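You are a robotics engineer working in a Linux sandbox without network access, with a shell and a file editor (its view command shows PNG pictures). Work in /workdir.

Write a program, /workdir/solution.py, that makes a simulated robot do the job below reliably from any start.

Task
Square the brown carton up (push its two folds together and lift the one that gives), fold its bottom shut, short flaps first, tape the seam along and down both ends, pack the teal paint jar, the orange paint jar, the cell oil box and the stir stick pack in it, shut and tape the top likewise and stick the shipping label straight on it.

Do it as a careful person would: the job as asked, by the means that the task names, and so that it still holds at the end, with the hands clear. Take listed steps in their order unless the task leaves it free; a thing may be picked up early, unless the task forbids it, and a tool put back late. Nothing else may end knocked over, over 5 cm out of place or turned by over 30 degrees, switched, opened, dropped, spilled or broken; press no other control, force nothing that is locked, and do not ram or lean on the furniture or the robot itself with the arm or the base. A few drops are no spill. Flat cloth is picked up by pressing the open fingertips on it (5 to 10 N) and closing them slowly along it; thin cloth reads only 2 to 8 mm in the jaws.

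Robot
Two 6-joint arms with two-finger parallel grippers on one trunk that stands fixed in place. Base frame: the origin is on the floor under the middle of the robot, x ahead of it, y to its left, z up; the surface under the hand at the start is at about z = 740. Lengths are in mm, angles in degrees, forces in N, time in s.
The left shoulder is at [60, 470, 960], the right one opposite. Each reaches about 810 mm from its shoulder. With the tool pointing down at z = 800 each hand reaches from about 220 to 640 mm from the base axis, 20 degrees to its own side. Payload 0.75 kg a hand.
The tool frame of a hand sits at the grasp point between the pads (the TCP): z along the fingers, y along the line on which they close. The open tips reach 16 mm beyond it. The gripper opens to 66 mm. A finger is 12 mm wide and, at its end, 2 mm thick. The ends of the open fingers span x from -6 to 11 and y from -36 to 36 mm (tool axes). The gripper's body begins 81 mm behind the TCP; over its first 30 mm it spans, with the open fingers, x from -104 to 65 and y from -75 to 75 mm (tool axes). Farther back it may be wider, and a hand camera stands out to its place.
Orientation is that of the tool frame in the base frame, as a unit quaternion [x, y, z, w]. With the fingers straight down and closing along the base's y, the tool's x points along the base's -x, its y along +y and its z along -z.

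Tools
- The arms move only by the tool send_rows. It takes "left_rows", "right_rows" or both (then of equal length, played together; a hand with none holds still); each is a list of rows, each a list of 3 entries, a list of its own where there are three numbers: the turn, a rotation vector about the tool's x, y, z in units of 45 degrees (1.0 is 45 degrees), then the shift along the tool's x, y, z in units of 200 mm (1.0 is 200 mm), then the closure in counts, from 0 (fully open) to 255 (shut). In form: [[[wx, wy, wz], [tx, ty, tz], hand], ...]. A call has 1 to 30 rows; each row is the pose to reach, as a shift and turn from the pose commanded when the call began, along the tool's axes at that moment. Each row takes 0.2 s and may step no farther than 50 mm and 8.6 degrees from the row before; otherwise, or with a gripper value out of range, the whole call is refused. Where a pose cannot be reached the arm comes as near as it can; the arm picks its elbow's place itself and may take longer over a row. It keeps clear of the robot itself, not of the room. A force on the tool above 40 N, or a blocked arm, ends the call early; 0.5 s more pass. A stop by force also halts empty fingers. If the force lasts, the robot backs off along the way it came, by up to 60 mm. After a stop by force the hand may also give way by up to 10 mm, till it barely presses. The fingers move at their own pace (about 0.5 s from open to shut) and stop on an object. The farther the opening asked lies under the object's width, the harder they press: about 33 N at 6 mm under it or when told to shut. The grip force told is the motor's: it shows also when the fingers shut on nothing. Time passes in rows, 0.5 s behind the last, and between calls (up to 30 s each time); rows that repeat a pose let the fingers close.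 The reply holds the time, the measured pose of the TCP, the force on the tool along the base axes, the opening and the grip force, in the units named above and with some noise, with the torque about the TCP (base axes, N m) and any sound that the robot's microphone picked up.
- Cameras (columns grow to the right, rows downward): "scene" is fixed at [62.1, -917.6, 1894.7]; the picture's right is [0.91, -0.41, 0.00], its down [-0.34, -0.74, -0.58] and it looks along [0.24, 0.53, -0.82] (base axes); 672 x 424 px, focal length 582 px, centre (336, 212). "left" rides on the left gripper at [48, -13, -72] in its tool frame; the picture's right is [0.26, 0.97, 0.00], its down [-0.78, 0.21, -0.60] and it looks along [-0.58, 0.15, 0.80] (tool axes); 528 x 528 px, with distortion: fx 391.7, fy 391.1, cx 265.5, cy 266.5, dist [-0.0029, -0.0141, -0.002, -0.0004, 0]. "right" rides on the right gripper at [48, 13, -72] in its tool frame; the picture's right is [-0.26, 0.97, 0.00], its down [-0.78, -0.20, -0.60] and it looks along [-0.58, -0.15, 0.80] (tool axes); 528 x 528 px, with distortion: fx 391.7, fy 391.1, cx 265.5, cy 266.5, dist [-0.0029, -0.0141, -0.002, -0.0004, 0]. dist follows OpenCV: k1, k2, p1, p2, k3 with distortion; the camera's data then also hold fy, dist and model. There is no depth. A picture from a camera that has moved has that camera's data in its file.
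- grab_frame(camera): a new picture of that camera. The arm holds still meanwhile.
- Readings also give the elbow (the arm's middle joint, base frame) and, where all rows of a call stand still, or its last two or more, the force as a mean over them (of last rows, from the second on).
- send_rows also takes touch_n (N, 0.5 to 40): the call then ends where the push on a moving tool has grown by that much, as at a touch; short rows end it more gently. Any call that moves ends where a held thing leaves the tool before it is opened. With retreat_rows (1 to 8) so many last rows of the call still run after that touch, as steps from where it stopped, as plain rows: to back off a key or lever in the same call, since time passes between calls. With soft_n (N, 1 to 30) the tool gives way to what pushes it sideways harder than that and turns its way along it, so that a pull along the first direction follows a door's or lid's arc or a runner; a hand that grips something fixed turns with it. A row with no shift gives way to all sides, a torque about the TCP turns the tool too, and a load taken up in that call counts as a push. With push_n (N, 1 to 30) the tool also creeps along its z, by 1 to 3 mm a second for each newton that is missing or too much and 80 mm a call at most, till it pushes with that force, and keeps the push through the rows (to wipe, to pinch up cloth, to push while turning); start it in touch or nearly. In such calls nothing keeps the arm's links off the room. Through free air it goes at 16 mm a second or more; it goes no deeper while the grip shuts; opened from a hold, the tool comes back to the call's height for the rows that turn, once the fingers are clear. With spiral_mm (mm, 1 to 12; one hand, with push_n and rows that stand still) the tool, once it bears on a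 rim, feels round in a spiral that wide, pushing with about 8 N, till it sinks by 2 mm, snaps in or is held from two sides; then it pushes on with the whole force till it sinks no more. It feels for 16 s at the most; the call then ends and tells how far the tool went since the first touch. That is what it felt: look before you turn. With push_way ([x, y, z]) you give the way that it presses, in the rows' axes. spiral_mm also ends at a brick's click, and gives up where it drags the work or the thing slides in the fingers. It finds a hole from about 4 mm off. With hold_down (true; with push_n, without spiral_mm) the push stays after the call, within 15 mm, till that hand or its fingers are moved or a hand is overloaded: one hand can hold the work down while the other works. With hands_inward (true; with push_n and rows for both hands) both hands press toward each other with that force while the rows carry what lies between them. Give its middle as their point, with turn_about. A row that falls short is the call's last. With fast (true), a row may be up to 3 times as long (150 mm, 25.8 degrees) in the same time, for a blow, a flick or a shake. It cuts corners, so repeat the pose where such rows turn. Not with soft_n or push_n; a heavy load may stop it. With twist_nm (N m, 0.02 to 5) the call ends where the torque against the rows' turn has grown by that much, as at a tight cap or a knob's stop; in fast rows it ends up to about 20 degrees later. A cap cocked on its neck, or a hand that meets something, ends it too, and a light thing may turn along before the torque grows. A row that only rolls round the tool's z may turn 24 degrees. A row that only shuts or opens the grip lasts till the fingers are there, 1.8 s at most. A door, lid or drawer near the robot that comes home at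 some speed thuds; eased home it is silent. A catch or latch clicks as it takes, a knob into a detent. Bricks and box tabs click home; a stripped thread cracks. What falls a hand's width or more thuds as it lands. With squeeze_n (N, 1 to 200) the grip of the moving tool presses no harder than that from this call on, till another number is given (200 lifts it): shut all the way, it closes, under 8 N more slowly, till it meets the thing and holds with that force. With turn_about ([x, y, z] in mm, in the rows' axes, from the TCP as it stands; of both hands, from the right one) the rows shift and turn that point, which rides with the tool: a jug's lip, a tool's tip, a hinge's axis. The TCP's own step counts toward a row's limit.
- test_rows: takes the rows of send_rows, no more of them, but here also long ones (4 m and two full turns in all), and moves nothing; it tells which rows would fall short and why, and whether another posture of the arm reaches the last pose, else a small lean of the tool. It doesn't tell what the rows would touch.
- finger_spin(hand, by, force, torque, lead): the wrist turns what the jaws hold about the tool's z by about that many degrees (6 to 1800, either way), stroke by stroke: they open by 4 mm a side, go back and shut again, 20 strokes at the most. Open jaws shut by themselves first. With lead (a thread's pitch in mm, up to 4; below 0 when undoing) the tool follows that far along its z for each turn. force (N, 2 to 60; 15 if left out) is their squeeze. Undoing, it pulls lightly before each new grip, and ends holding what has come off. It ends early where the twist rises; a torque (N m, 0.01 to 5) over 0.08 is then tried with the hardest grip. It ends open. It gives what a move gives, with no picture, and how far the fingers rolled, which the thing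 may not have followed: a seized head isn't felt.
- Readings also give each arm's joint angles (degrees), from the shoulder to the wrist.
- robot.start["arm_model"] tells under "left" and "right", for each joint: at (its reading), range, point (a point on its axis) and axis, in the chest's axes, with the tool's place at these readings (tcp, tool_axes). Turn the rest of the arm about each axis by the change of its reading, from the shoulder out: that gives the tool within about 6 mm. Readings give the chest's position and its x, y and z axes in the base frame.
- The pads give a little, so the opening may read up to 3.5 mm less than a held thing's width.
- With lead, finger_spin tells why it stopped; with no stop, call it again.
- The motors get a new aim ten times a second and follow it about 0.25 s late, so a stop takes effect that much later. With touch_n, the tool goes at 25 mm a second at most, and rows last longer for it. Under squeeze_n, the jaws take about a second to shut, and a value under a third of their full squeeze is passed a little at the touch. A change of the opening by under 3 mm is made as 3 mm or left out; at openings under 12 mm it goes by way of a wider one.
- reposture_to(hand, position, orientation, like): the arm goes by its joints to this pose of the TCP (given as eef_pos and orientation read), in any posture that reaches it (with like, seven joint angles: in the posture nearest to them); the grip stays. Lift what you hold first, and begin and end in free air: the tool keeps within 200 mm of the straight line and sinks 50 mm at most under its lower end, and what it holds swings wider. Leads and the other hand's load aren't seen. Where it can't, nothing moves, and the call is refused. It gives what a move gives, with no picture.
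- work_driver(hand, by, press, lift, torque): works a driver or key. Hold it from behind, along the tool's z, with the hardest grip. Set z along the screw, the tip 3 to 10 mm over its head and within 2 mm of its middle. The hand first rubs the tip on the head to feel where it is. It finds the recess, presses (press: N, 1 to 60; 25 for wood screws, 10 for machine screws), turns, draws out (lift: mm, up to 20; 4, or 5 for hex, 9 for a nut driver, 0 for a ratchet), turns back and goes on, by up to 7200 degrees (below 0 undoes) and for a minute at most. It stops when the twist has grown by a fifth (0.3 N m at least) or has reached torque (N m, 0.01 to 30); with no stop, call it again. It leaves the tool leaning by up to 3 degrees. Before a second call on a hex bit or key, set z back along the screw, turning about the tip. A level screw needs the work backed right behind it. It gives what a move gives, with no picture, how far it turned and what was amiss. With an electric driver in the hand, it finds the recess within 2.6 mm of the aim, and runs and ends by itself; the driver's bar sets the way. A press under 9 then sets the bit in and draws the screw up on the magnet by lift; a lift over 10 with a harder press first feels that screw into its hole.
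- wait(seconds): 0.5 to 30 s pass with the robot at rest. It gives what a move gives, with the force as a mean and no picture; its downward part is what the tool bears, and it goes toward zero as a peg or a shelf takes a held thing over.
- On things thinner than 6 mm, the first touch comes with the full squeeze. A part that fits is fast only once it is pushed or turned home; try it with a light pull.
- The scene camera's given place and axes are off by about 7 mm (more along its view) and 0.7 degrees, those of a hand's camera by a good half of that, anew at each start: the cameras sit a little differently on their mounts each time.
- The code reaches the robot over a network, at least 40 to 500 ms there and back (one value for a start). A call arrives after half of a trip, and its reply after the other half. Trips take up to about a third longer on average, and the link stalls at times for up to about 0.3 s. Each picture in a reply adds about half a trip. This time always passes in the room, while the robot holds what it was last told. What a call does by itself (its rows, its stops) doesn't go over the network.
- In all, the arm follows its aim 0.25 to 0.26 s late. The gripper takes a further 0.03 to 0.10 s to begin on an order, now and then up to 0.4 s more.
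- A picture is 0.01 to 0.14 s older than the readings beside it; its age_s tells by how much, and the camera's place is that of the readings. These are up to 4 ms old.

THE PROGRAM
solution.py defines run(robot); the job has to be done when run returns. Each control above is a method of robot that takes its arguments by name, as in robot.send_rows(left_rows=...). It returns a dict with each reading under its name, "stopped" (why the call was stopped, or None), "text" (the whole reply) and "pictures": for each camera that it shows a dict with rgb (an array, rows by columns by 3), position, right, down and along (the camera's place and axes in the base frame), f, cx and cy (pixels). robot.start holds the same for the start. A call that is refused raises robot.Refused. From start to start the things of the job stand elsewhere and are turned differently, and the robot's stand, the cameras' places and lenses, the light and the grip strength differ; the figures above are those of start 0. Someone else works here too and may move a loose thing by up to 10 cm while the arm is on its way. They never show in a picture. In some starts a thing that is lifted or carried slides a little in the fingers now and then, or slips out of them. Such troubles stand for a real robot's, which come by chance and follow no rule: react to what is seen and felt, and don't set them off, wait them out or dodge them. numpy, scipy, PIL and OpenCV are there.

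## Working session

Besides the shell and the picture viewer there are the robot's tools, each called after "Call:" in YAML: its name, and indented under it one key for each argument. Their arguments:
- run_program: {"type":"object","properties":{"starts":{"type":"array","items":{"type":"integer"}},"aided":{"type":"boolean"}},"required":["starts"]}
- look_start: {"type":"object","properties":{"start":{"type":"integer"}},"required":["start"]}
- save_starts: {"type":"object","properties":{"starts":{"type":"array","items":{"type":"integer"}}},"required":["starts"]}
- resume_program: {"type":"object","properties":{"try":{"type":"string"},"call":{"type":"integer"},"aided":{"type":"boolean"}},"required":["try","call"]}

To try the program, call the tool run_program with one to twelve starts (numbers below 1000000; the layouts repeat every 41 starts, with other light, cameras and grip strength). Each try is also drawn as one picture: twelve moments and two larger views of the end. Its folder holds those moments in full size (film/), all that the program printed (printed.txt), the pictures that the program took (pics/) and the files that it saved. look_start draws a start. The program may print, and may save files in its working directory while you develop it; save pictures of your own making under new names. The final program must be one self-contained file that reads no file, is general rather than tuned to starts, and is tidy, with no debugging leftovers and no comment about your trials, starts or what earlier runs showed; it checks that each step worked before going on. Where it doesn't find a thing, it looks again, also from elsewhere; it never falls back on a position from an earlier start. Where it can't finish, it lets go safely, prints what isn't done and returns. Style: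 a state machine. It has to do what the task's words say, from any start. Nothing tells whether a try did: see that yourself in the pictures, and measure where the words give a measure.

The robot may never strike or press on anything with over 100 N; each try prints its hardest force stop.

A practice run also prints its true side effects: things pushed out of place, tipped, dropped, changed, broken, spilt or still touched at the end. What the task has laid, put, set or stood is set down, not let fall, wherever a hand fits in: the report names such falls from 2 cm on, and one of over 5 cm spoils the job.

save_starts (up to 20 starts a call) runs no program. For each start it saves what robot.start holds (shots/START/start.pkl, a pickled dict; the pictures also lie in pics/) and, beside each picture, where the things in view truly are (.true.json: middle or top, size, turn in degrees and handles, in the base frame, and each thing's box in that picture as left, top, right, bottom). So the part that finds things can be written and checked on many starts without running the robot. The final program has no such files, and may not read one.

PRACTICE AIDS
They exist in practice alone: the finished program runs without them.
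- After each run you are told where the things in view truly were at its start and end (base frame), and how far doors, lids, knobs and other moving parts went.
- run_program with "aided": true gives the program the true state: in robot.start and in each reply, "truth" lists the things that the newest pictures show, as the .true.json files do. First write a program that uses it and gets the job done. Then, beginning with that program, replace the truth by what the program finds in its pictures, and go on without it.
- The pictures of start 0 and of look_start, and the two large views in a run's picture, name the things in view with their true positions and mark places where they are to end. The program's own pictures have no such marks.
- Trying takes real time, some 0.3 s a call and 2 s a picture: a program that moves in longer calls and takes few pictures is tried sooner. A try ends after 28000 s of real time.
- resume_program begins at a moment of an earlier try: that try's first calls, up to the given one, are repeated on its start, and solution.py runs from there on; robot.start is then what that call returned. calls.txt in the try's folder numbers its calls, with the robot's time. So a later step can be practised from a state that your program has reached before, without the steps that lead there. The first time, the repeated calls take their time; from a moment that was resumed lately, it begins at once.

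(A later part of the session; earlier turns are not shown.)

```bash
cd /workdir && cat src/40_vision.py src/50_model.py src/65_job.py
```

```text
# ---------------------------------------------------------------- seeing

# A colour is a hue, its tolerance, and the least saturation.
BROWN, TAPE, RED = (33, 14, .27), (32, 12, .58), (2, 12, .4)
TEAL, ORANGE = (204, 22, .38), (22, 11, .55)
PURPLE, YELLOW = (268, 30, .2), (53, 11, .35)
WHITE = None
OVEREXPOSED = 245

# parts(*values) gives the corners of convex parts, about the thing's middle on
# the table. It is found at x, y, yaw and these values, and looks the same when
# it is turned by its period. parts may take so many more values, which depend
# on the light and start from 0. Its play is how far x, y and yaw may be off.
Shape = namedtuple("Shape", "name colour period parts more play",
                   defaults=[0, (60, 60, 25)])
Fit = namedtuple("Fit", "quality values")


def grid(height, step):
    """Points over the part of the table that matters."""
    x, y = np.mgrid[160:780:step, -900:500:step]
    return np.stack([x, y, np.full(x.shape, TABLE + height)], -1)


def sample(image, pixels, outside=0):
    where = np.clip(pixels, -9, 9999).astype(np.float32)
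    return cv2.remap(image, where.reshape(len(where), -1, 2), None,
                     cv2.INTER_LINEAR, borderValue=outside
                     ).reshape(pixels.shape[:-1] + image.shape[2:])


def table_shown(view):
    """The colours that a picture has where the table is."""
    return sample(view.rgb, view.pixels(grid(0, 12)[12:39, 15:92])).reshape(-1, 3)


def table_colour(views):
    """The colour in which a camera shows the grey table."""
    colours = np.vstack([table_shown(view) for view in views]).astype(float)
    colours = colours[colours.min(1) > .5 * np.percentile(colours.min(1), 97)]
    blueness = colours[:, 2] / colours[:, 0]
    return np.median(colours[blueness >= np.percentile(blueness, 40)], axis=0)


@lru_cache(64)
def likeness(view, colour):
    """Where a picture has a colour, from 0 to 1, and where it is so dark that
    it may show the robot."""
    rgb = np.minimum(view.rgb / view.grey, OVEREXPOSED / view.grey.max())
    hue, saturation, value = cv2.split(cv2.cvtColor(
        cv2.GaussianBlur(rgb.astype(np.float32), (0, 0), .9), cv2.COLOR_RGB2HSV))
    if colour is WHITE:
        like = np.clip(1.1 * value * (1 - saturation) - .55, 0, 1)
        return (cv2.morphologyEx(like, cv2.MORPH_CLOSE, np.ones((7, 7))),
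                (value < .15).astype(np.float32))
    like = (np.clip(.5 + (colour[1] - np.abs(wrap(hue - colour[0]))) / 6, 0, 1)
            * np.clip(.5 + (saturation - colour[2]) / .18, 0, 1)
            * np.clip(value * saturation / .04 - 1.5, 0, 1))
    return like, ((value < .42) & (like < .5)).astype(np.float32)


def frame(values, height=0):
    """The axes of a thing at x, y and yaw, so high above the table."""
    return Pose(vec(*values[:2], TABLE + height), rot_z(values[2]))


def placed(shape, values):
    return list(map(frame(values).at, shape.parts(*values[3:])))


def outline(view, parts):
    """Points on the parts' common outline in a picture, each as weights of all
    their corners, and the outward normals there."""
    corners = view.pixels(np.vstack(parts))
    size = view.rgb.shape[1::-1]
    basis = np.eye(len(corners))
    weights, normals, hulls = [], [], []
    for own in np.split(np.arange(len(corners)),
                        np.cumsum([len(part) for part in parts])[:-1]):
        ring = own[cv2.convexHull(corners[own].astype(np.float32),
                                  returnPoints=False).ravel()]
        sides = corners[np.roll(ring, -1)] - corners[ring]
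        lengths = norm(sides, axis=1) + 1e-9
        outward = sides[:, ::-1] * (1, -1) / lengths[:, None]
        side, share = np.divmod(np.interp(
            np.arange(2, min(lengths.sum(), 6000), 5),
            np.r_[0, lengths.cumsum()], np.arange(len(ring) + 1)), 1)
        side = side.astype(int)
        weights.append(basis[ring[side]] * (1 - share[:, None])
                       + basis[np.roll(ring, -1)[side]] * share[:, None])
        normals.append(outward[side])
        hulls.append((outward, (outward * corners[ring]).sum(1)))
    weights, normals = np.vstack(weights), np.vstack(normals)
    beside = weights @ corners + 4 * normals
    keep = ((beside > 4) & (beside + 5 < size)).all(1) & (corners.min() > -1e4)
    for outward, offsets in hulls:
        keep &= (beside @ outward.T > offsets).any(1)
    return weights[keep], normals[keep]


def edges(view, shape, values, reach):
    """For the points of a shape's outline that are not hidden: how far out its
    colour ends within reach (NaN if not), in mm; that distance's rates of
    change with the values; and the pixels per mm."""
    parts = placed(shape, values)
    weights, normals = outline(view, parts)
    if not len(weights):
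        return np.zeros((0, len(values) + 2))
    points = weights @ np.vstack(parts)
    pixels = view.pixels(points)
    zoom = view.lens[0, 0] / view.pose.local(points)[:, 2]
    rates = np.transpose([
        ((view.pixels(weights @ np.vstack(placed(shape, values + step)))
          - pixels) * normals).sum(1) / zoom / .1
        for step in .1 * np.eye(len(values))])
    far = int(min(reach * zoom.max(), 90)) + 2
    like, dark = (sample(image, pixels[:, None] + normals[:, None]
                         * np.arange(-far - 4, far + 5)[:, None], outside)
                  for image, outside in zip(likeness(view, shape.colour), (0, 1)))
    fall = (like[:, 2:-6] - like[:, 6:-2]) * (dark[:, 8:] < .5)
    offsets = np.arange(-far, far + 1) / zoom[:, None]
    rated = fall * (fall > .3) * (1 - (offsets / (reach + 2 / zoom[:, None])) ** 2)
    near = np.abs(np.arange(2 * far + 1) - rated.argmax(1)[:, None]) <= 3
    mass = np.maximum(fall, 0) ** 2 * near + 1e-12
    found = np.where(rated.max(1) > 0, (mass * offsets).sum(1) / mass.sum(1),
                     np.nan)
    return np.c_[found, rates, zoom][dark[:, [far, far + 8]].max(1) < .5]


def fit(shape, guess, views, reach=30, doubt=2.5):
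    """Fit a shape's outline to pictures. The quality is the share of the
    outline that then lies on an edge; 0 if its place stays in more doubt."""
    values = start = vec(*guess, *[0] * shape.more)
    prior = vec(*shape.play, *[5] * (len(values) - 3)) ** -2
    for span in np.geomspace(reach, 3, 7):
        table = np.vstack([edges(view, shape, values, span) for view in views])
        seen = table[~np.isnan(table[:, 0])]
        found, rates, zoom = seen[:, 0], seen[:, 1:-1], seen[:, -1]
        step = np.zeros(len(values))
        for scale in (span, span / 2, span / 3):
            weight = .3 / (1 + zoom ** -2) / (
                1 + ((found - rates @ step) / scale) ** 2) ** 2
            normal = rates.T * weight @ rates + np.diag(prior)
            step = np.linalg.solve(normal, rates.T * weight @ found
                                   - prior * (values - start))
        values = values + step
    sure = np.linalg.inv(normal).diagonal()[:2].max() < doubt ** 2
    return Fit(sure * np.sum(np.abs(found - rates @ step) < 2 + 1 / zoom)
               / (len(table) + 8), values[:len(guess)])


def best_of(fits):
    return max(fits, key=lambda found: found.quality)


def from_above(views, colour, places):
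    """How much the pictures agree that places have a colour."""
    total, count = np.zeros((2,) + places.shape[:-1], np.float32)
    for view in views:
        like, dark = likeness(view, colour)
        pixels = view.pixels(places)
        total += sample(like, pixels)
        count += 1 - sample(dark, pixels, 1)
    return total / np.maximum(count, 1)


def search(shape, views, *values, near=None, step=4):
    """The best fit of a shape anywhere, or near a place."""
    height = np.vstack(shape.parts(*values))[:, 2].max()
    places = grid(height, step)
    plan = from_above(views, shape.colour, places)
    half = int(norm(np.vstack(shape.parts(*values))[:, :2], axis=1).max()
               / step) + 5
    yaws, scores = np.arange(0, shape.period, 8), []
    for yaw in yaws:
        mask = np.zeros((2 * half + 1,) * 2, np.float32)
        for part in placed(shape, (0, 0, yaw, *values)):
            cv2.fillConvexPoly(mask, cv2.convexHull(
                np.rint(part[:, 1::-1] / step + half).astype(np.int32)), 1)
        rim = cv2.dilate(mask, np.ones((9, 9))) - mask
        scores.append(cv2.filter2D(plan, -1, mask / mask.sum() - rim / rim.sum(),
                                   borderType=cv2.BORDER_CONSTANT))
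    if near is not None:
        scores = (np.array(scores) * (norm(places[..., :2] - near[:2], axis=-1) < 150)
                  - .2 * (abs(wrap(yaws - near[2], shape.period)) > 45)[:, None, None])
    best = np.max(scores, 0)
    fits = []
    for _ in range(5):
        cell = np.unravel_index(best.argmax(), best.shape)
        guess = *places[cell][:2], yaws[np.argmax(scores, 0)[cell]], *values
        if best[cell] > .15:
            found = fit(shape, guess, views, max(20, height / 5))
            fits.append((found.quality + best[cell], found))
        best[norm(places - places[cell], axis=-1) < 40] = 0
    return max(fits, key=lambda entry: entry[0], default=(0, Fit(0, None)))[1]



def table_edge(views):
    """The x at which the table begins: it is brighter than the floor."""
    places = grid(0, 3)[12:62, 100:350]
    light = np.max([sample((view.rgb / view.grey).max(2), view.pixels(places))
                    for view in views], 0)
    rise = np.median(light[3:] - light[:-3], axis=1)
    return places[rise.argmax() + 2, 0, 0]


def slits(views, flat, along):
    """How dark a line across the flat carton's flaps is, so far along it."""
    s, w = np.meshgrid(along + np.arange(-8, 9), np.r_[-120:-60:4, 60:120:4])
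    points = frame(flat, 10).at(np.stack([s, w, 0 * s], -1))
    light = np.array([sample(view.rgb[:, :, 0], view.pixels(points))
                      for view in views], float)
    beside = light[:, :, [0, -1]].min(2)
    return np.mean((beside > 60) * (beside - light.min(2)) / (beside + 1), 1).max()

# ---------------------------------------------------------------- the carton

LONG, SHORT, WALL, FLAP, CARD = 210.0, 150.0, 101.0, 75.0, 3.5
HALF_LONG, HALF_SHORT = LONG / 2 + CARD, SHORT / 2 + CARD
SEAM = 140          # the seam's azimuth in which the gun can run along it
STAND_Y = -220      # as far right as the left hand can work
RELAY = 208         # where, along the seam, goods pass from hand to hand
NEAR, FAR = RIGHT, LEFT = -1, 1


class Box:
    """The standing carton. s runs along its seam toward the robot's left, n
    across it away from the robot, and h up from the top of its shut flaps."""

    def __init__(self, x, y, seam, top):
        self.seam, self.top = seam, top
        self.centre = vec(x, y, top)
        self.along, self.across = heading(seam), heading(seam - 90)
        self.block = Block(frame((x, y, seam)),
                           vec(HALF_LONG, HALF_SHORT, top - TABLE))

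    def at(self, s, n, h):
        return self.centre + s * self.along + n * self.across + h * UP

    def aim(self, off_seam, dip, roll=0):
        return aim(self.seam + off_seam, dip, roll)

    def on_short(self, end, angle, radius, n=0.0):
        """A point just outside the short flap that is folded by an angle."""
        inward = radius * sin(angle) - 5 * cos(angle)
        return self.at(end * (LONG / 2 + 2 - inward), n,
                       radius * cos(angle) + 4 * sin(angle) - 5)

    def on_long(self, side, angle, radius, s=0.0):
        inward = radius * sin(angle) - 5 * cos(angle)
        return self.at(s, side * (SHORT / 2 + 2 - inward),
                       radius * cos(angle) + 2 * sin(angle) - 2)


ON_FLAPS, ON_BOTTOM = TABLE + 178.8, TABLE + 106.5      # heights of its top


# A good's size is its length, its width in the jaws and its height. The jaws
# take it so far ahead of its middle, at a dip, and come to a place in the carton
# (s, n, height over the table) that leaves it out of the short flaps' way. The
# hand fits in there at FITTING_DIP, facing the nearer long wall.
Good = namedtuple("Good", "name colour size round ahead dip place")
GOODS = (
    Good("teal paint jar", TEAL, (54, 54, 42), True, 0, 68, (-15, 42, 18)),
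    Good("orange paint jar", ORANGE, (54, 54, 42), True, 0, 68, (-15, -28, 18)),
    Good("cell oil box", PURPLE, (75, 40, 36), False, 0, 68, (-4, -33, 50)),
    Good("stir stick pack", YELLOW, (105, 40, 26), False, 40, 86, (41, 50, 37)))
FITTING_DIP = 68


def cuboid(length, width, low, high):
    return np.array(list(product((-length / 2, length / 2),
                                 (-width / 2, width / 2), (low, high))))


def drum(diameter, low, high):
    return np.array([diameter / 2 * heading(angle) + z * UP
                     for angle in range(0, 360, 15) for z in (low, high)])


def good_shape(good, foot):
    """The sides of a box may be too dark to show its colour."""
    length, width, height = good.size

    def box(shade=0):
        low = (height - 1) * (1 + np.tanh(shade / 4)) / 2
        return [cuboid(length, width, foot + low, foot + height)]

    def jar():
        return [drum(50, foot, foot + 31), drum(width, foot + 31, foot + height)]

    return (Shape(good.name, good.colour, 1, jar) if good.round
            else Shape(good.name, good.colour, 180, box, more=1))


def lying_tube(skew):
    rise = SHORT * vec(cos(skew), 0, sin(skew))
    return [np.vstack([base, base + rise]) - (SHORT / 2, 0, 0)
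            for base in (cuboid(LONG + 3 + 4 * sin(skew), WALL, 0, 6),
                         cuboid(LONG - 5 + 12 * sin(skew), WALL + 2 * FLAP, 0, 6))]


def standing_tube(top, left, right):
    """The carton with its upper short flaps at two angles. Its values are its
    skew and the angles of the long flaps."""
    def flap(az, half, width, angle, hinge):
        plate = cuboid(CARD, width, 0, FLAP) @ rot_y(-angle).T
        return (plate + (half + CARD / 2, 0, top - TABLE - hinge)) @ rot_z(az).T

    def parts(skew, near, far):
        return [part + np.outer(part[:, 1], (sin(skew), cos(skew) - 1, 0))
                for part in (
                    cuboid(2 * HALF_LONG, 2 * HALF_SHORT, 1, top - TABLE - 5),
                    flap(90, SHORT / 2, LONG, near, 3),
                    flap(-90, SHORT / 2, LONG, far, 3),
                    flap(0, LONG / 2, SHORT - 4, left, 7),
                    flap(180, LONG / 2, SHORT - 4, right, 7))]

    return Shape("carton", BROWN, 180, parts)


ALL_UP, SHORTS_DOWN = (0, 0, 0, 0), (0, 0, 88, 88)
SPRUNG, ALL_DOWN = (45, 45, 88, 88), (88, 88, 90, 90)

FLAT_HALF = vec((LONG + SHORT) / 2, WALL / 2 + FLAP)
BOARD_TOP, FLAT_TOP, HANDLE_HEIGHT, LABEL_HEIGHT = 8, 12, 37, 75
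FLAT = Shape("flat carton", BROWN, 180, lambda: lying_tube(2))
LYING = Shape("opened carton", BROWN, 360, lying_tube)
BOARD = Shape("order board", BROWN, 180,
              lambda longer: [cuboid(195 + longer, 195 - longer, 0, BOARD_TOP)])
LABEL = Shape("label", WHITE, 180,
              lambda: [cuboid(114, 76, LABEL_HEIGHT - .5, LABEL_HEIGHT)])
STUCK = Shape("label on the carton", WHITE, 180,
              lambda: [cuboid(114, 76, 106, 106.5)])
GUN = Shape("tape gun", RED, 360, lambda: [cuboid(128, 18, 23, 51) + (3, 0, 0),
                                           drum(72, 62, 63) + (126, 27, 0)])


# ---------------------------------------------------------------- the job

OVERVIEW = {"left": (48, 70), "right": (-18, 18, 48)}
SURE = .42          # the quality from which on a fit counts
Taken = namedtuple("Taken", "above grasp gap")


def check_grip(arm, name, width):
    require(width / 3 < arm.gap < width + 8, f"the {name} is not held")


class Job:
    """What is known of the work, and the moves that all steps share."""

    def __init__(self, robot):
        self.rig = Rig(robot)
        self.left, self.right = self.rig.arms
        self.seen = {}              # each thing's last values, by its name
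        self.heaps = []
        self.spot = None            # where the carton is shut and taped
        self.turn_y = None          # where it is turned over, clear of the gun
        self.box = None
        self.flaps = ALL_UP
        self.taken = {}             # where each hand took what it holds
        self.doubted = np.zeros(2)  # where a thing was last missed
        self.board_home = None

    def swing(self, arm, posture):
        for stop in route(arm, posture, self.heaps):
            self.rig.swing(**{arm.name: stop})

    def enter(self, arm, *options, enough=15):
        """Swing to the start of the best of some lists of poses; return it."""
        poses, posture = choose(arm, options, enough)
        self.swing(arm, posture)
        return poses

    def park(self, *arms):
        for arm in arms:
            if np.abs(arm.goal - PARK).max() > 1:
                self.swing(arm, PARK)

    def grasp(self, arm, above, **options):
        """Shut the hand, which has come down from the posture above."""
        self.rig.grip(arm, SHUT, **options)
        self.taken[arm] = Taken(above, arm.target, arm.gap)

    def put_back(self, arm):
        """Return what a hand holds to where it was taken."""
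        above, grasp, _ = self.taken[arm]
        self.swing(arm, above)
        self.rig.go(arm, grasp.raised(55), mm=15)
        arm.carry()
        self.rig.go(arm, grasp, mm=8)
        del self.taken[arm]
        self.rig.grip(arm, OPEN, squeeze_n=200)
        self.rig.go(arm, arm.forward(above), mm=20)

    def watch(self, arm, point, distance, *azimuths):
        """Take a picture with the point a little above the fingertips."""
        def facing(axes):
            camera = Pose(np.zeros(3), axes).then(arm.mount)
            sight = camera.R @ unit((0, -.22, 1))
            return [Pose(point - distance * sight - camera.p, axes)]

        arm.grip = OPEN
        self.enter(arm, *[facing(aim(az, dip))
                          for az in azimuths or [azimuth(point - arm.shoulder)]
                          for dip in (80, 70, 60, 50, 90)])
        return self.rig.look(arm)

    def overview(self, *arms):
        """Pictures of the table from high up, and from the scene camera."""
        views = []
        for arm in arms:
            arm.grip = OPEN
            for waist in OVERVIEW[arm.name]:
                self.swing(arm, vec(waist, -17, 90, 0, 106, 0))
                views.append(self.rig.look(arm))
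            self.park(arm)
        return views + [self.rig.look()]

    def locate(self, shape, guess, *arms, distance=430, others=()):
        """Find a thing near a guess or near others, and failing that anywhere."""
        middle = np.vstack(placed(shape, guess)).mean(0)
        arms = list(filter(None, arms))
        views = [self.watch(arm, middle, distance) for arm in arms]
        views.append(self.rig.look())
        found = best_of(fit(shape, start, views) for start in (guess, *others))
        if found.quality < .6:
            found = best_of([found, search(shape, views, *guess[3:], near=guess)])
        if found.quality < SURE:
            found = search(shape, self.overview(*arms), *guess[3:])
        require(found.quality >= SURE, f"the {shape.name} is not to be seen")
        values = self.seen[shape.name] = found.values
        values[2] = guess[2] + wrap(values[2] - guess[2], shape.period)
        return values

    def find_again(self, shape, *arms, **options):
        return self.locate(shape, self.seen[shape.name], *arms, **options)

    def confirm(self, shape, *arms, within=12):
        """Make sure, without moving, that a thing is still where it was. A
        doubt that a proper look has already cleared does not count again."""
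        values = self.seen[shape.name]
        found = fit(shape, values, [self.rig.look(arm) for arm in arms], 20, 99)
        if found.quality > .3 and norm((found.values - values)[:2]) < within:
            return found.values
        if norm(values[:2] - self.doubted) < 5:
            return found.values if found.quality > .7 else values
        self.doubted = values[:2].copy()
        raise Trouble(f"the {shape.name} seems to have moved")

    def stands(self, box):
        self.box = box
        self.heaps = [(box.at(0, 0, FLAP * cos(min(self.flaps))), 135)]
        return box

    def find_box(self, *arms):
        """Look at the standing carton and return its long flaps' angles. As an
        open tube it may be askew; it is then taken as it will stand when
        squared up from its far wall."""
        box = self.box
        place = *box.centre[:2], box.seam, 0
        x, y, seam, skew, *flaps = self.locate(
            standing_tube(box.top, *self.flaps[2:]), place + self.flaps[:2],
            *arms or self.rig.arms,
            others=[place + ALL_DOWN[:2]] if self.flaps == SPRUNG else [])
        centre = vec(x, y, 0)
        if self.flaps == ALL_UP and box.top == ON_FLAPS:
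            centre -= rot_z(seam) @ vec(sin(skew), cos(skew) - 1, 0) * SHORT / 2
        self.stands(Box(*centre[:2], seam, box.top))
        return flaps

    def confirm_box(self, *arms):
        self.confirm(standing_tube(self.box.top, *self.flaps[2:]), *arms, None)


def survey(job):
    """Find all things, and choose where to work."""
    views = job.overview(job.left, job.right)

    def find(shape, *values, near=None):
        found = search(shape, views, *values, near=near)
        for arm, y in ((job.right, -600), (job.right, -250), (job.left, 50)):
            if found.quality < SURE:
                views.append(job.watch(arm, vec(470, y, TABLE), 430))
                job.park(arm)
                found = search(shape, views, *values, near=near)
        require(found.quality >= SURE, f"the {shape.name} is not to be seen")
        job.seen[shape.name] = found.values
        return found.values

    goods = [find(good_shape(good, BOARD_TOP)) for good in GOODS]
    job.board_home = find(BOARD, 0, near=(*np.median(goods, axis=0)[:2], goods[3][2]))
    label, flat, gun = find(LABEL), find(FLAT), find(GUN)
    label[2] = wrap(label[2], 180)
    feeder = frame(label).shifted(15 * heading(label[2]))
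    roll = frame(gun).shifted(rot_z(gun[2]) @ ROLL)
    for arm in job.rig.arms:
        arm.obstacles = [PLATFORM, Block(feeder, vec(72, 59, LABEL_HEIGHT)),
                         Block(roll, vec(50, 50, 63))]
    if slits(views, flat, 30) > slits(views, flat, -30):
        flat[2] -= 180
    job.spot = vec(np.clip(table_edge(views) + 122, 350, 415),
                   np.clip(label[1], -140, -120), TABLE)
    job.turn_y = np.clip(roll.p[1] + 335, STAND_Y, -130)
```

```bash
cd /workdir && cat src/68_room.py src/70_erect.py src/72_flaps.py
```

```text
# ---------------------------------------------------------------- making room

def sliding(arm, track):
    """The options to run the fingertips along points, at slopes that grip."""
    az = azimuth(np.mean(track, axis=0) - arm.shoulder)
    points = [track[0] + 100 * UP, *track, track[-1] + 100 * UP]
    return [[tips_at(point, aim(az, dip, roll)) for point in points]
            for dip, roll in ((88, 0), (79, 0), (49, 90), (49, -90))]


def track_of(local, old, new):
    """The way of a point on a thing that goes from old values to new ones."""
    return [frame(values).at(local) for values in np.linspace(old, new, 5)]


def slide(job, tracks, force=19):
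    """Press fingertips on a loose thing and take it along, {arm: points}."""
    rig = job.rig
    ways = {}
    for arm, track in tracks.items():
        arm.grip = SHUT
        ways[arm] = job.enter(arm, *sliding(arm, track), enough=8)

    def all_go(part, drag=None, **options):
        push = {arm: force * (drag * heading(azimuth(track[-1] - track[0])) - UP)
                for arm, track in tracks.items() if drag is not None}
        rig.move(**{arm.name: part(way) for arm, way in ways.items()},
                 push=push, **options)

    all_go(lambda way: way[1].raised(12), mm=20)
    require(all(arm.pose.p[2] < arm.target.p[2] + 9 for arm in ways),
            "something is in the way of the fingers")
    rig.settle(*ways, within=3)
    all_go(lambda way: way[1], 0, mm=6, relax=False)
    all_go(lambda way: way[1], .2, relax=False)
    all_go(lambda way: way[2:-1], .42, mm=12, relax=False)
    all_go(lambda way: way[-2], 0, relax=False)
    all_go(lambda way: way[-1], mm=20)


def shift(job, local, old, new):
    """Slide a thing with the hand that reaches, or else a part of the way.
    Returns its new values."""
    track = track_of(local, old, new)
    margins = {arm: ease(arm, *sliding(arm, track)[:2]) for arm in job.rig.arms}
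    idle, arm = sorted(margins, key=margins.get)
    if margins[arm] < 5 and norm((new - old)[:2]) > 30:
        return shift(job, local, old, old + .7 * (new - old))
    job.park(idle)
    slide(job, {arm: track})
    return new


def slide_box(job, place):
    """Slide the shut carton to a place; to turn it, with a hand on each long
    flap and no farther right than they both reach."""
    old, new = (vec(*box.centre[:2], box.seam) for box in (job.box, place))
    height = place.top - TABLE
    turning = abs(new[2] - old[2]) > 5
    if turning:
        new[1] = max(new[1], STAND_Y + 40)
    if turning and old[1] > STAND_Y:
        slide(job, {job.left: track_of((80, -22, height), old, new),
                    job.right: track_of((-80, 22, height), old, new)}, 13)
    else:
        new = shift(job, (0, 0, height), old, vec(*new[:2], old[2]))
    job.stands(Box(*new, place.top))


def move_board(job, goal, local):
    """Slide the order board to a place by a point on it; in short strokes,
    since the fingers slip toward the goods."""
    for _ in range(9):
        board = job.seen[BOARD.name]
        way = vec(*goal - board[:2], 0, 0)
        if norm(way) < 16:
            return
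        guess = shift(job, (*local[:2], BOARD_TOP), board,
                      board + min(norm(way), 70) * unit(way))
        job.park(job.right)
        job.locate(BOARD, guess, job.left)
    raise Trouble("the order board does not follow the fingers")


def clear_space(job):
    """Slide the order board out of the way of the work. It stays straight if
    it is taken near its centre of weight, which lies toward the jars."""
    board = job.find_again(BOARD, job.left)
    places = {good: frame(board).inverse().then(find_good(job, good)) for good in GOODS}
    centre = 16 * unit(sum(places[good].p for good in GOODS if good.round))

    def room(point, good):
        length, width, _ = good.size
        along, across, _ = np.abs(places[good].local(point))
        return np.hypot(max(0, along - (length - width) / 2), across) - width / 2

    def cost(point):
        return norm(point - centre) - 9 * min(30, *(room(point, g) for g in GOODS))

    move_board(job, vec(board[0], max(board[1], job.turn_y + 380)),
               min(product(range(-80, 81, 8), range(-80, 81, 8), [0]), key=cost))
    for good in GOODS:
        job.seen[good.name][:2] += (job.seen[BOARD.name] - board)[:2]


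def surroundings(job):
    """Points on the rims of what the flat carton has to keep clear of."""
    def rim(shape, middle, length, width):
        corners = cuboid(length, width, 0, 0)[[0, 2, 6, 4, 0]] + (*middle, 0)
        return frame(job.seen[shape.name]).at(
            np.vstack(np.linspace(corners[:-1], corners[1:], 8)))

    return np.vstack([rim(LABEL, (15, 0), 144, 118), rim(BOARD, (0, 0), 200, 200),
                      rim(GUN, (93, 17), 350, 180),
                      np.linspace((200, -600, 0), (200, 100, 0), 30)])


def two_tracks(job, old, new):
    """The ways of both hands' fingertips that turn the flat carton, with the
    left hand as far from the goods as it reaches."""
    left, right = job.rig.arms
    points = [vec(s, w, FLAT_TOP) for s in range(-150, 151, 30)
              for w in range(-90, 91, 30)]
    for point in sorted(points, key=lambda p: np.max(track_of(p, old, new), 0)[1]):
        track = track_of(point, old, new)
        if ease(left, *sliding(left, track)) > 7:
            other = point - 170 * unit(point * (1, 1, 0) - (1, 0, 0))
            return {left: track, right: track_of(other, old, new)}
    return None


def bring_flat(job):
    """Slide the flat carton to where both hands can open it."""
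    left, right = job.rig.arms
    home = vec(job.spot[0], STAND_Y - 5, -90)
    places = [home[:2] + (dx, dy) for dx in range(-15, 150, 15)
              for dy in range(-150, 60, 15)]
    things = surroundings(job)

    def overlap(values):
        outside = np.abs(frame(values).local(things)[:, :2]) - FLAT_HALF
        return max(0, 8 - outside.max(1).min())

    def best_place(flat, yaw, caution):
        return min((vec(*place, yaw) for place in places),
                   key=lambda new: norm((new - home) * (1, 1, 4)) + caution * sum(
                       map(overlap, np.linspace(flat, new, 5)[1:])))

    def next_slide(flat):
        """Turn it if both hands reach. If there is no getting on with room to
        spare, it may brush past its neighbours."""
        askew = np.clip(flat[2] - home[2], -45, 45)
        for caution in (3, 1.5, .8, .4):
            new = best_place(flat, flat[2] - askew, caution)
            tracks = abs(askew) > 5 and two_tracks(job, flat, new)
            if tracks:
                return new, tracks
            new = best_place(flat, flat[2], caution)
            if norm(new - flat) > 12:
                break
        job.park(left)
        return new, {right: track_of((0, 0, FLAT_TOP), flat, new)}

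    for _ in range(8):
        flat = job.find_again(FLAT, left, right, distance=480)
        flat[2] = home[2] + wrap(flat[2] - home[2])
        off = flat - home
        if (abs(off[2]) < 18 and off[0] < 70 and overlap(flat) < 6
                and ease(left, *blocking_ways(left, flat)) > 10
                and ease(right, *pushing_ways(flat)) > 6):
            return
        new, tracks = next_slide(flat)
        slide(job, tracks)
        job.seen[FLAT.name] = new
    raise Trouble("the flat carton cannot be brought within reach")


def restore_board(job):
    """Slide the order board back, after the carton if that is in its way."""
    home, box = job.board_home, job.box
    board = job.find_again(BOARD, job.left)
    if norm((board - home)[:2]) < 25:
        return
    overlap = box.centre[1] + 150 - placed(BOARD, home)[0][:, 1].min()
    if overlap > 10:
        carton = vec(*box.centre[:2], box.seam)
        shift(job, (0, 0, box.top - TABLE), carton, carton - (0, overlap, 0))
        job.stands(Box(carton[0], carton[1] - overlap, box.seam, box.top))
    move_board(job, home[:2], (0, 0))

# ---------------------------------------------------------------- erecting

PUSH_LINE = -18         # off the flat carton's middle, away from the label feeder


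def stand_for(job, top, y=STAND_Y):
    """Where the carton stands to be packed and have its short flaps folded."""
    return Box(max(job.spot[0] - 10, 360), y, 95, top)


def spot_for(job):
    """Where the carton stands to be shut, taped and labelled."""
    return Box(*job.spot[:2], SEAM, job.box.top)


def approach(fold, outward, axes):
    return [tips_at(fold + 10 * outward + up * UP, axes) for up in (100, 0)]


def blocking_ways(left, values):
    """The left hand's options to hold against the flat carton's left fold."""
    flat = frame(values)
    fold, (along, deep, _) = flat.at((-FLAT_HALF[0], PUSH_LINE, 0)), flat.R.T
    radial = azimuth(fold - left.shoulder)
    return [approach(fold, -along, axes)
            + [tips_at(fold + 70 * along + 150 * UP, turn(-28 * deep) @ axes)]
            for share in (0, .25)
            for axes in [aim(values[2] + share * (radial - values[2]), 64, -90)]]


def pushing_ways(values):
    """The right hand's options to push and lift the right fold."""
    flat = frame(values)
    fold, (along, deep, _) = flat.at((FLAT_HALF[0], PUSH_LINE, 0)), flat.R.T
    return [approach(fold, along, axes) + [tips_at(fold - 150 * (along - UP), axes)]
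            for roll in (0, 180) for dip in (88, 78, 68)
            for axes in [turn(24 * deep) @ aim(values[2] + 90, dip, roll)]]


def feel_table(rig, arm, pose):
    """A pose, moved up or down to where the fingertips touch the table."""
    rig.reach(arm, pose.raised(10), mm=25)
    rig.go(arm, pose.raised(6), relax=False)
    friction = arm.force[2]
    for height in np.arange(3, -11, -1.5):
        rig.go(arm, pose.raised(height), relax=False)
        if arm.force[2] > friction + 6:
            return pose.raised(arm.tips[2] - TABLE)
    raise Trouble("the fingers do not find the table")


def press_folds(rig, poses, force, down=0, **options):
    """Push the hands toward each other. Returns their distance."""
    rig.move(*poses, push={rig.left: force - down * UP, rig.right: -force}, **options)
    return norm(rig.left.tips - rig.right.tips)


def bear_on_fold(rig, beside, inward):
    """Bring the right fingertips against the fold, and keep their height."""
    right = rig.right
    rig.reach(right, beside, mm=10)
    for _ in range(4):
        rig.go(right, beside.shifted(12 * inward), mm=6, relax=False,
               push={right: .5 * inward})
        if abs(right.pose.p[2] - beside.p[2]) < .6:
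            break
        rig.learn(right, .7)
    return right.target


def start_fold(rig, stop, beside, along):
    """Push the flat carton against the left fingertips, which stand on the
    table, and lift its right fold until it gives. There is a lever only if the
    right ones bear at the height of the crease."""
    left, right = rig.arms
    beside = feel_table(rig, right, beside)
    rig.reach(left, stop.raised(8), mm=25)
    rig.go(left, stop, mm=5, push={left: -3 * UP})
    stop = stop.shifted(12 * along)
    rig.go(left, stop, mm=6, relax=False)
    for height in (8.7, 10, 7, 2.5):
        bearing = bear_on_fold(rig, beside.raised(height), -along)
        span = press_folds(rig, (stop, bearing), 9 * along, 8, relax=False)
        for force, lift in ((14, 10), (17, 22), (19, 36), (20, 48), (20, 62)):
            if press_folds(rig, (stop, bearing.raised(lift)), force * along, 8,
                           relax=False) < span - 5.5:
                require(right.tips[2] > TABLE + 25, "a finger slipped over its fold")
                return
        for force in (9, 0):
            press_folds(rig, (stop, bearing), force * along, 8, mm=15)
    raise Trouble("the fold did not give")


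def open_carton(job):
    """Push the two folds together and lift the right one, which gives. Then
    fold the tube far past square, since it springs back."""
    rig, left, right = job.rig, job.left, job.right
    values = job.seen[FLAT.name]
    flat = frame(values)
    u, deep, _ = flat.R.T
    left.grip = right.grip = SHUT
    blocking = job.enter(left, *blocking_ways(left, values))
    pushing = job.enter(right, *pushing_ways(values))
    job.confirm(FLAT, left, right, None)
    start_fold(rig, blocking[1], pushing[1], u)
    hinge = left.tips + (LONG + 2) * u + UP
    holding = left.target
    below = 2

    def corners(angle, tilt):
        """Both tips at the folds, the tube opened and rolled by two angles."""
        low = hinge + (LONG + 2) * (sin(tilt) * UP - cos(tilt) * u) - UP
        high = (hinge + (SHORT * cos(angle - tilt) + 3) * u
                + (SHORT * sin(angle - tilt) - below) * UP)
        return (tips_at(low, turn(-.6 * tilt * deep) @ holding.R),
                tips_at(high, pushing[1].R))

    for angle, force in ((32, 11), (46, 7.5), (60, 6), (72, 6)):
        press_folds(rig, (holding, corners(angle, 0)[1]), force * u, 4, mm=12)
        out, up = (right.tips - hinge) @ np.c_[u, UP]
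        if angle > 40:
            below = 2 + np.clip(np.sqrt(SHORT ** 2 - (out - 3) ** 2) - up, 0, 20)
    for angle, tilt, force in ((80, 7, 7), (92, 18, 7), (106, 29, 7),
                               (120, 38, 7), (134, 47, 8),
                               (115, 33, 5), (95, 15, 2), (80, 2, 0)):
        press_folds(rig, corners(angle, tilt), force * u, mm=12)
    back = right.target.shifted(65 * u)
    rig.move(holding.backed(15), back, mm=15)
    rig.move(blocking[0], back.raised(50))
    job.heaps = [(flat.at((-60, 0, SHORT)), 170)]
    skew = job.locate(LYING, (*values, 78), left, right, distance=480)[3]
    require(skew > 55, "the carton has sunk flat again")


def stand_carton(job):
    """Take the lying tube by its upper near flap and hang it bottom up."""
    rig, left, right = job.rig, job.left, job.right
    values = job.find_again(LYING, left, right, distance=480)
    flat, (yaw, skew) = frame(values), values[2:]
    deep = flat.R[:, 1]
    job.park(left)
    edge = flat.at((SHORT * (cos(skew) - .5), -FLAT_HALF[1], SHORT * sin(skew) + 5))
    stand = stand_for(job, ON_FLAPS)
    hang = stand.at(0, 84, 113)

    def way(roll):
        axes = aim(yaw + 90, 32, roll)
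        bite = Pose(edge + 30 * deep + 8 * UP, axes)
        return [Pose(edge - 20 * deep + 150 * UP, axes),
                Pose(edge - 20 * deep + 35 * UP, axes), bite,
                bite.raised(125), Pose(hang + vec(-100, 0, 20), aim(5, 45, roll)),
                Pose(hang + vec(-50, 0, 25), aim(5, 70, roll)),
                Pose(hang, aim(5, 96, roll))]

    right.grip = OPEN
    poses = job.enter(right, way(-90), way(90))
    job.confirm(LYING, right, None)
    rig.go(right, poses[1:3], mm=12)
    right.grip = SHUT
    rig.go(right, poses[2].raised(25), mm=8)
    check_grip(right, "carton", CARD)
    rig.go(right, poses[3], mm=15)
    check_grip(right, "carton", CARD)
    rig.go(right, poses[4:], mm=15, deg=4)
    set_down(job, stand)


def set_down(job, box):
    """Stand the carton that hangs from its far flap on a place."""
    rig, right = job.rig, job.right
    axes = min((box.aim(-90, 90, roll) for roll in (-90, 90)),
               key=lambda axes: norm(rotvec(axes.T @ right.target.R)))
    down = tips_at(box.at(0, 77, FLAP - 29), axes)
    rig.go(right, [down.raised(15), down], mm=15)
    rig.grip(right, closure(30))
    rig.go(right, down.raised(60))
    job.stands(box)


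def left_strokes(box):
    """The left hand's options to fold the left short flap. Its open jaws, close
    to the side that is held, keep the tube square."""
    def way(roll):
        def stroke(angles, radius, n):
            return [tips_at(box.on_short(LEFT, angle, radius, n),
                            box.aim(180, 32 + angle / 11, roll))
                    for angle in angles]

        return (stroke([-55], 85, 40)
                + stroke((-20, -4, 10, 23, 36, 49, 60), 58, 40)
                + stroke([5], 58, 40)
                + stroke((5, 35, 55, 75, 93, 110, 70), 43, 0)
                + [stroke([70], 43, 0)[0].backed(80)])

    return way(180), way(0)


def push_left_short(job):
    """Fold the left short flap while the right hand holds the far flap."""
    rig, left = job.rig, job.left
    left.grip = closure(36)
    poses = job.enter(left, *left_strokes(job.box))
    rig.reach(left, poses[1])
    rig.track(left=poses[2:8], limit=22)
    rig.go(left, poses[8:10], mm=20)
    rig.track(left=poses[10:-2], limit=22)
    rig.go(left, poses[-2:], mm=20)


def hand_over(job):
    """The left hand takes the near flap; the right one lets its flap go."""
    rig, left, right, box = job.rig, job.left, job.right, job.box
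    vice = job.enter(left, *[
        [pose.backed(70), pose] for roll in (180, 0)
        for pose in [tips_at(box.at(77, -77, 42), box.aim(180, 27, roll))]])
    rig.settle(left)
    rig.go(left, vice[1], mm=14)
    rig.grip(left, SHUT, push={left: -UP})
    check_grip(left, "flap", CARD)
    rig.grip(right, closure(30))
    rig.go(right, Pose(right.target.p + 72 * UP - 8 * box.across,
                       turn(8 * box.along) @ right.target.R))


def inside(box, end, inset, h, n=14, lean=0):
    """The pose with the fingertips so far from an end wall, between the long
    flaps, and leaning toward that wall."""
    return tips_at(box.at(end * (LONG / 2 - inset), n, h),
                   turn(lean * end * box.across) @ box.aim(-90, 80))


def push_right_short(job):
    """Fold the right short flap. The fingertip slides outward on it, since a
    drag toward the hinge would pull the tube askew and jam the flap."""
    rig, left, right, box = job.rig, job.left, job.right, job.box

    def stroke(angles, n, radius=58):
        return [tips_at(box.on_short(RIGHT, angle, radius, n), box.aim(-90, 80))
                for angle in angles]

    right.grip = SHUT
    job.enter(right, [inside(box, RIGHT, -35, 100, -50),
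                      inside(box, RIGHT, -30, 50, -50),
                      inside(box, LEFT, 12, -45, lean=14)])
    rig.reach(right, inside(box, RIGHT, -28, 52, -50))
    rig.track([left.target], stroke((-5, 15, 33, 50, 60), -50))
    rig.go(right, stroke([5], -50) + stroke([5], 14), mm=20)
    rig.track([left.target], stroke((35, 55, 72), 14, 53) + stroke([88], 14)
              + stroke((104, 80), 14, 62))


def crease(job, end):
    """Press a short flap deep into the carton, so that it stays flat; farther
    while the carton is an open tube, which gives way. It may jam at first."""
    rig, left, right, box = job.rig, job.left, job.right, job.box
    last = 5 if box.top == ON_FLAPS else 12
    stroke = [inside(box, end, inset, h, lean=14) for inset, h in (
        (34, -17), (28, -29), (20, -37), (14, -41), (last + 2, -42), (last, -42),
        (last, -42))]
    for _ in range(3):
        rig.go(right, inside(box, end, 36, 0), mm=15)
        rig.track([left.target], stroke, limit=25)
        inset = LONG / 2 - end * (right.tips - box.centre) @ box.along
        rig.go(right, [inside(box, end, 36, -25), inside(box, end, 55, 55)], mm=20)
        if inset < 18:
            return
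    raise Trouble("a short flap does not go in far enough")


def fold_shorts(job):
    """Fold both short flaps while a long flap is held, and take the carton to
    the place where it is taped."""
    rig, right = job.rig, job.right
    place_box(job, stand_for(job, job.box.top), 40, 14)
    if ease(job.left, *left_strokes(job.box)) < 6:
        place_box(job, stand_for(job, job.box.top, STAND_Y + 25), 15, 5)
    take_flap(job, FAR)
    push_left_short(job)
    hand_over(job)
    job.flaps = max(job.flaps, (0, 0, 55, 0))
    job.find_box(right)
    push_right_short(job)
    job.flaps = SHORTS_DOWN
    crease(job, RIGHT)
    rig.go(right, inside(job.box, LEFT, 36, 55))
    crease(job, LEFT)
    rig.go(right, inside(job.box, RIGHT, 80, 100))
    take_flap(job, NEAR, check=False)
    leave_vice(job)
    carry(job, spot_for(job))


def take_flap(job, side, check=True):
    rig, right, box = job.rig, job.right, job.box
    right.grip = closure(40)
    pinch = job.enter(right, *[
        [tips_at(box.at(0, 77 * side, FLAP + up), box.aim(-90, 90, roll))
         for up in (20, -50)] for roll in (90, -90)])
    rig.settle(right)
    if check:
        job.confirm_box(job.left)
    rig.go(right, pinch[1], mm=15)
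    rig.grip(right, SHUT)
    check_grip(right, "flap", CARD)


def leave_vice(job):
    rig, left = job.rig, job.left
    rig.grip(left, closure(30))
    rig.go(left, [left.target.backed(55), left.target.backed(75).raised(50)])
    job.park(left)


def carry(job, box):
    """Move the carton to a place by the flap in the right hand, and let go."""
    rig, right, old = job.rig, job.right, job.box
    lift = 22 if box.top == ON_FLAPS else 0
    start = right.target.raised(lift)
    way = [start.turned(rot_z(share * (box.seam - old.seam)), old.centre)
           .shifted(share * (box.centre - old.centre))
           for share in np.linspace(0, 1, 5)]
    rig.go(right, way, mm=14, deg=5)
    rig.reach(right, way[-1].raised(-.85 * lift), mm=12)
    rig.grip(right, closure(30))
    rig.go(right, right.target.raised(75))
    job.stands(box)


def place_box(job, place, mm, deg):
    """See that the carton stands at a place, and hardly farther from the left
    arm. Returns its flaps' angles."""
    for _ in range(4):
        flaps, box = job.find_box(), job.box
        off = box.centre - place.centre
        if norm(off) < mm and off[1] > -16 and abs(box.seam - place.seam) < deg:
            return flaps
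        if flaps[0] < 20:
            take_flap(job, NEAR)
            carry(job, place)
        else:
            slide_box(job, place)
    raise Trouble("the carton cannot be brought to its place")


def fold_longs(job):
    """Fold the far long flap against the right hand, then the near one while
    the left hand bears down on the far one."""
    place_box(job, spot_for(job), 25, 8)
    rig, left, right, box = job.rig, job.left, job.right, job.box

    def stroke(side, axes):
        poses = [tips_at(box.on_long(side, angle, radius, 10), axes)
                 for angle, radius in ((-28, 56), (42, 63), (58, 55), (88, 50))]
        return [poses[0].backed(70), *poses, poses[-1].backed(100)]

    def fold(arm, side, poses):
        """Push level until the crease has yielded, and only then down."""
        def behind():
            return side * (arm.pose.p - arm.target.p) @ box.across

        rig.go(arm, poses[2], mm=10, push={arm: -4.5 * side * box.across})
        for _ in range(5):
            if behind() > 8:
                rig.settle(arm, gain=.5)
        require(behind() < 12, "a long flap does not give")
        rig.go(arm, poses[3:-1], mm=7, push={arm: -10 * UP})

    left.grip = right.grip = SHUT
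    near = job.enter(right, *[stroke(NEAR, box.aim(az, 50, roll))
                              for az in (-60, -90) for roll in (0, 180)])
    far = job.enter(left, *[stroke(FAR, box.aim(az, 49, roll))
                            for az in (115, 135, 150) for roll in (-90, 90)])
    job.confirm_box(left, right)
    rig.move(far[1], near[1], mm=20)
    rig.go(right, tips_at(box.on_long(NEAR, 8, 36, 10), near[0].R), mm=10)
    rig.settle(left, right)
    fold(left, FAR, far)
    rig.move(far[-2], push={left: -20 * UP - 4 * box.across})
    rig.go(right, near[1], mm=10)
    fold(right, NEAR, near)
    rig.move(far[-2], push={left: -10 * UP})
    rig.move(far[-1], near[-1], mm=15)
    job.flaps = SPRUNG
    require(min(job.find_box()) > 35, "a long flap has not stayed down")
```

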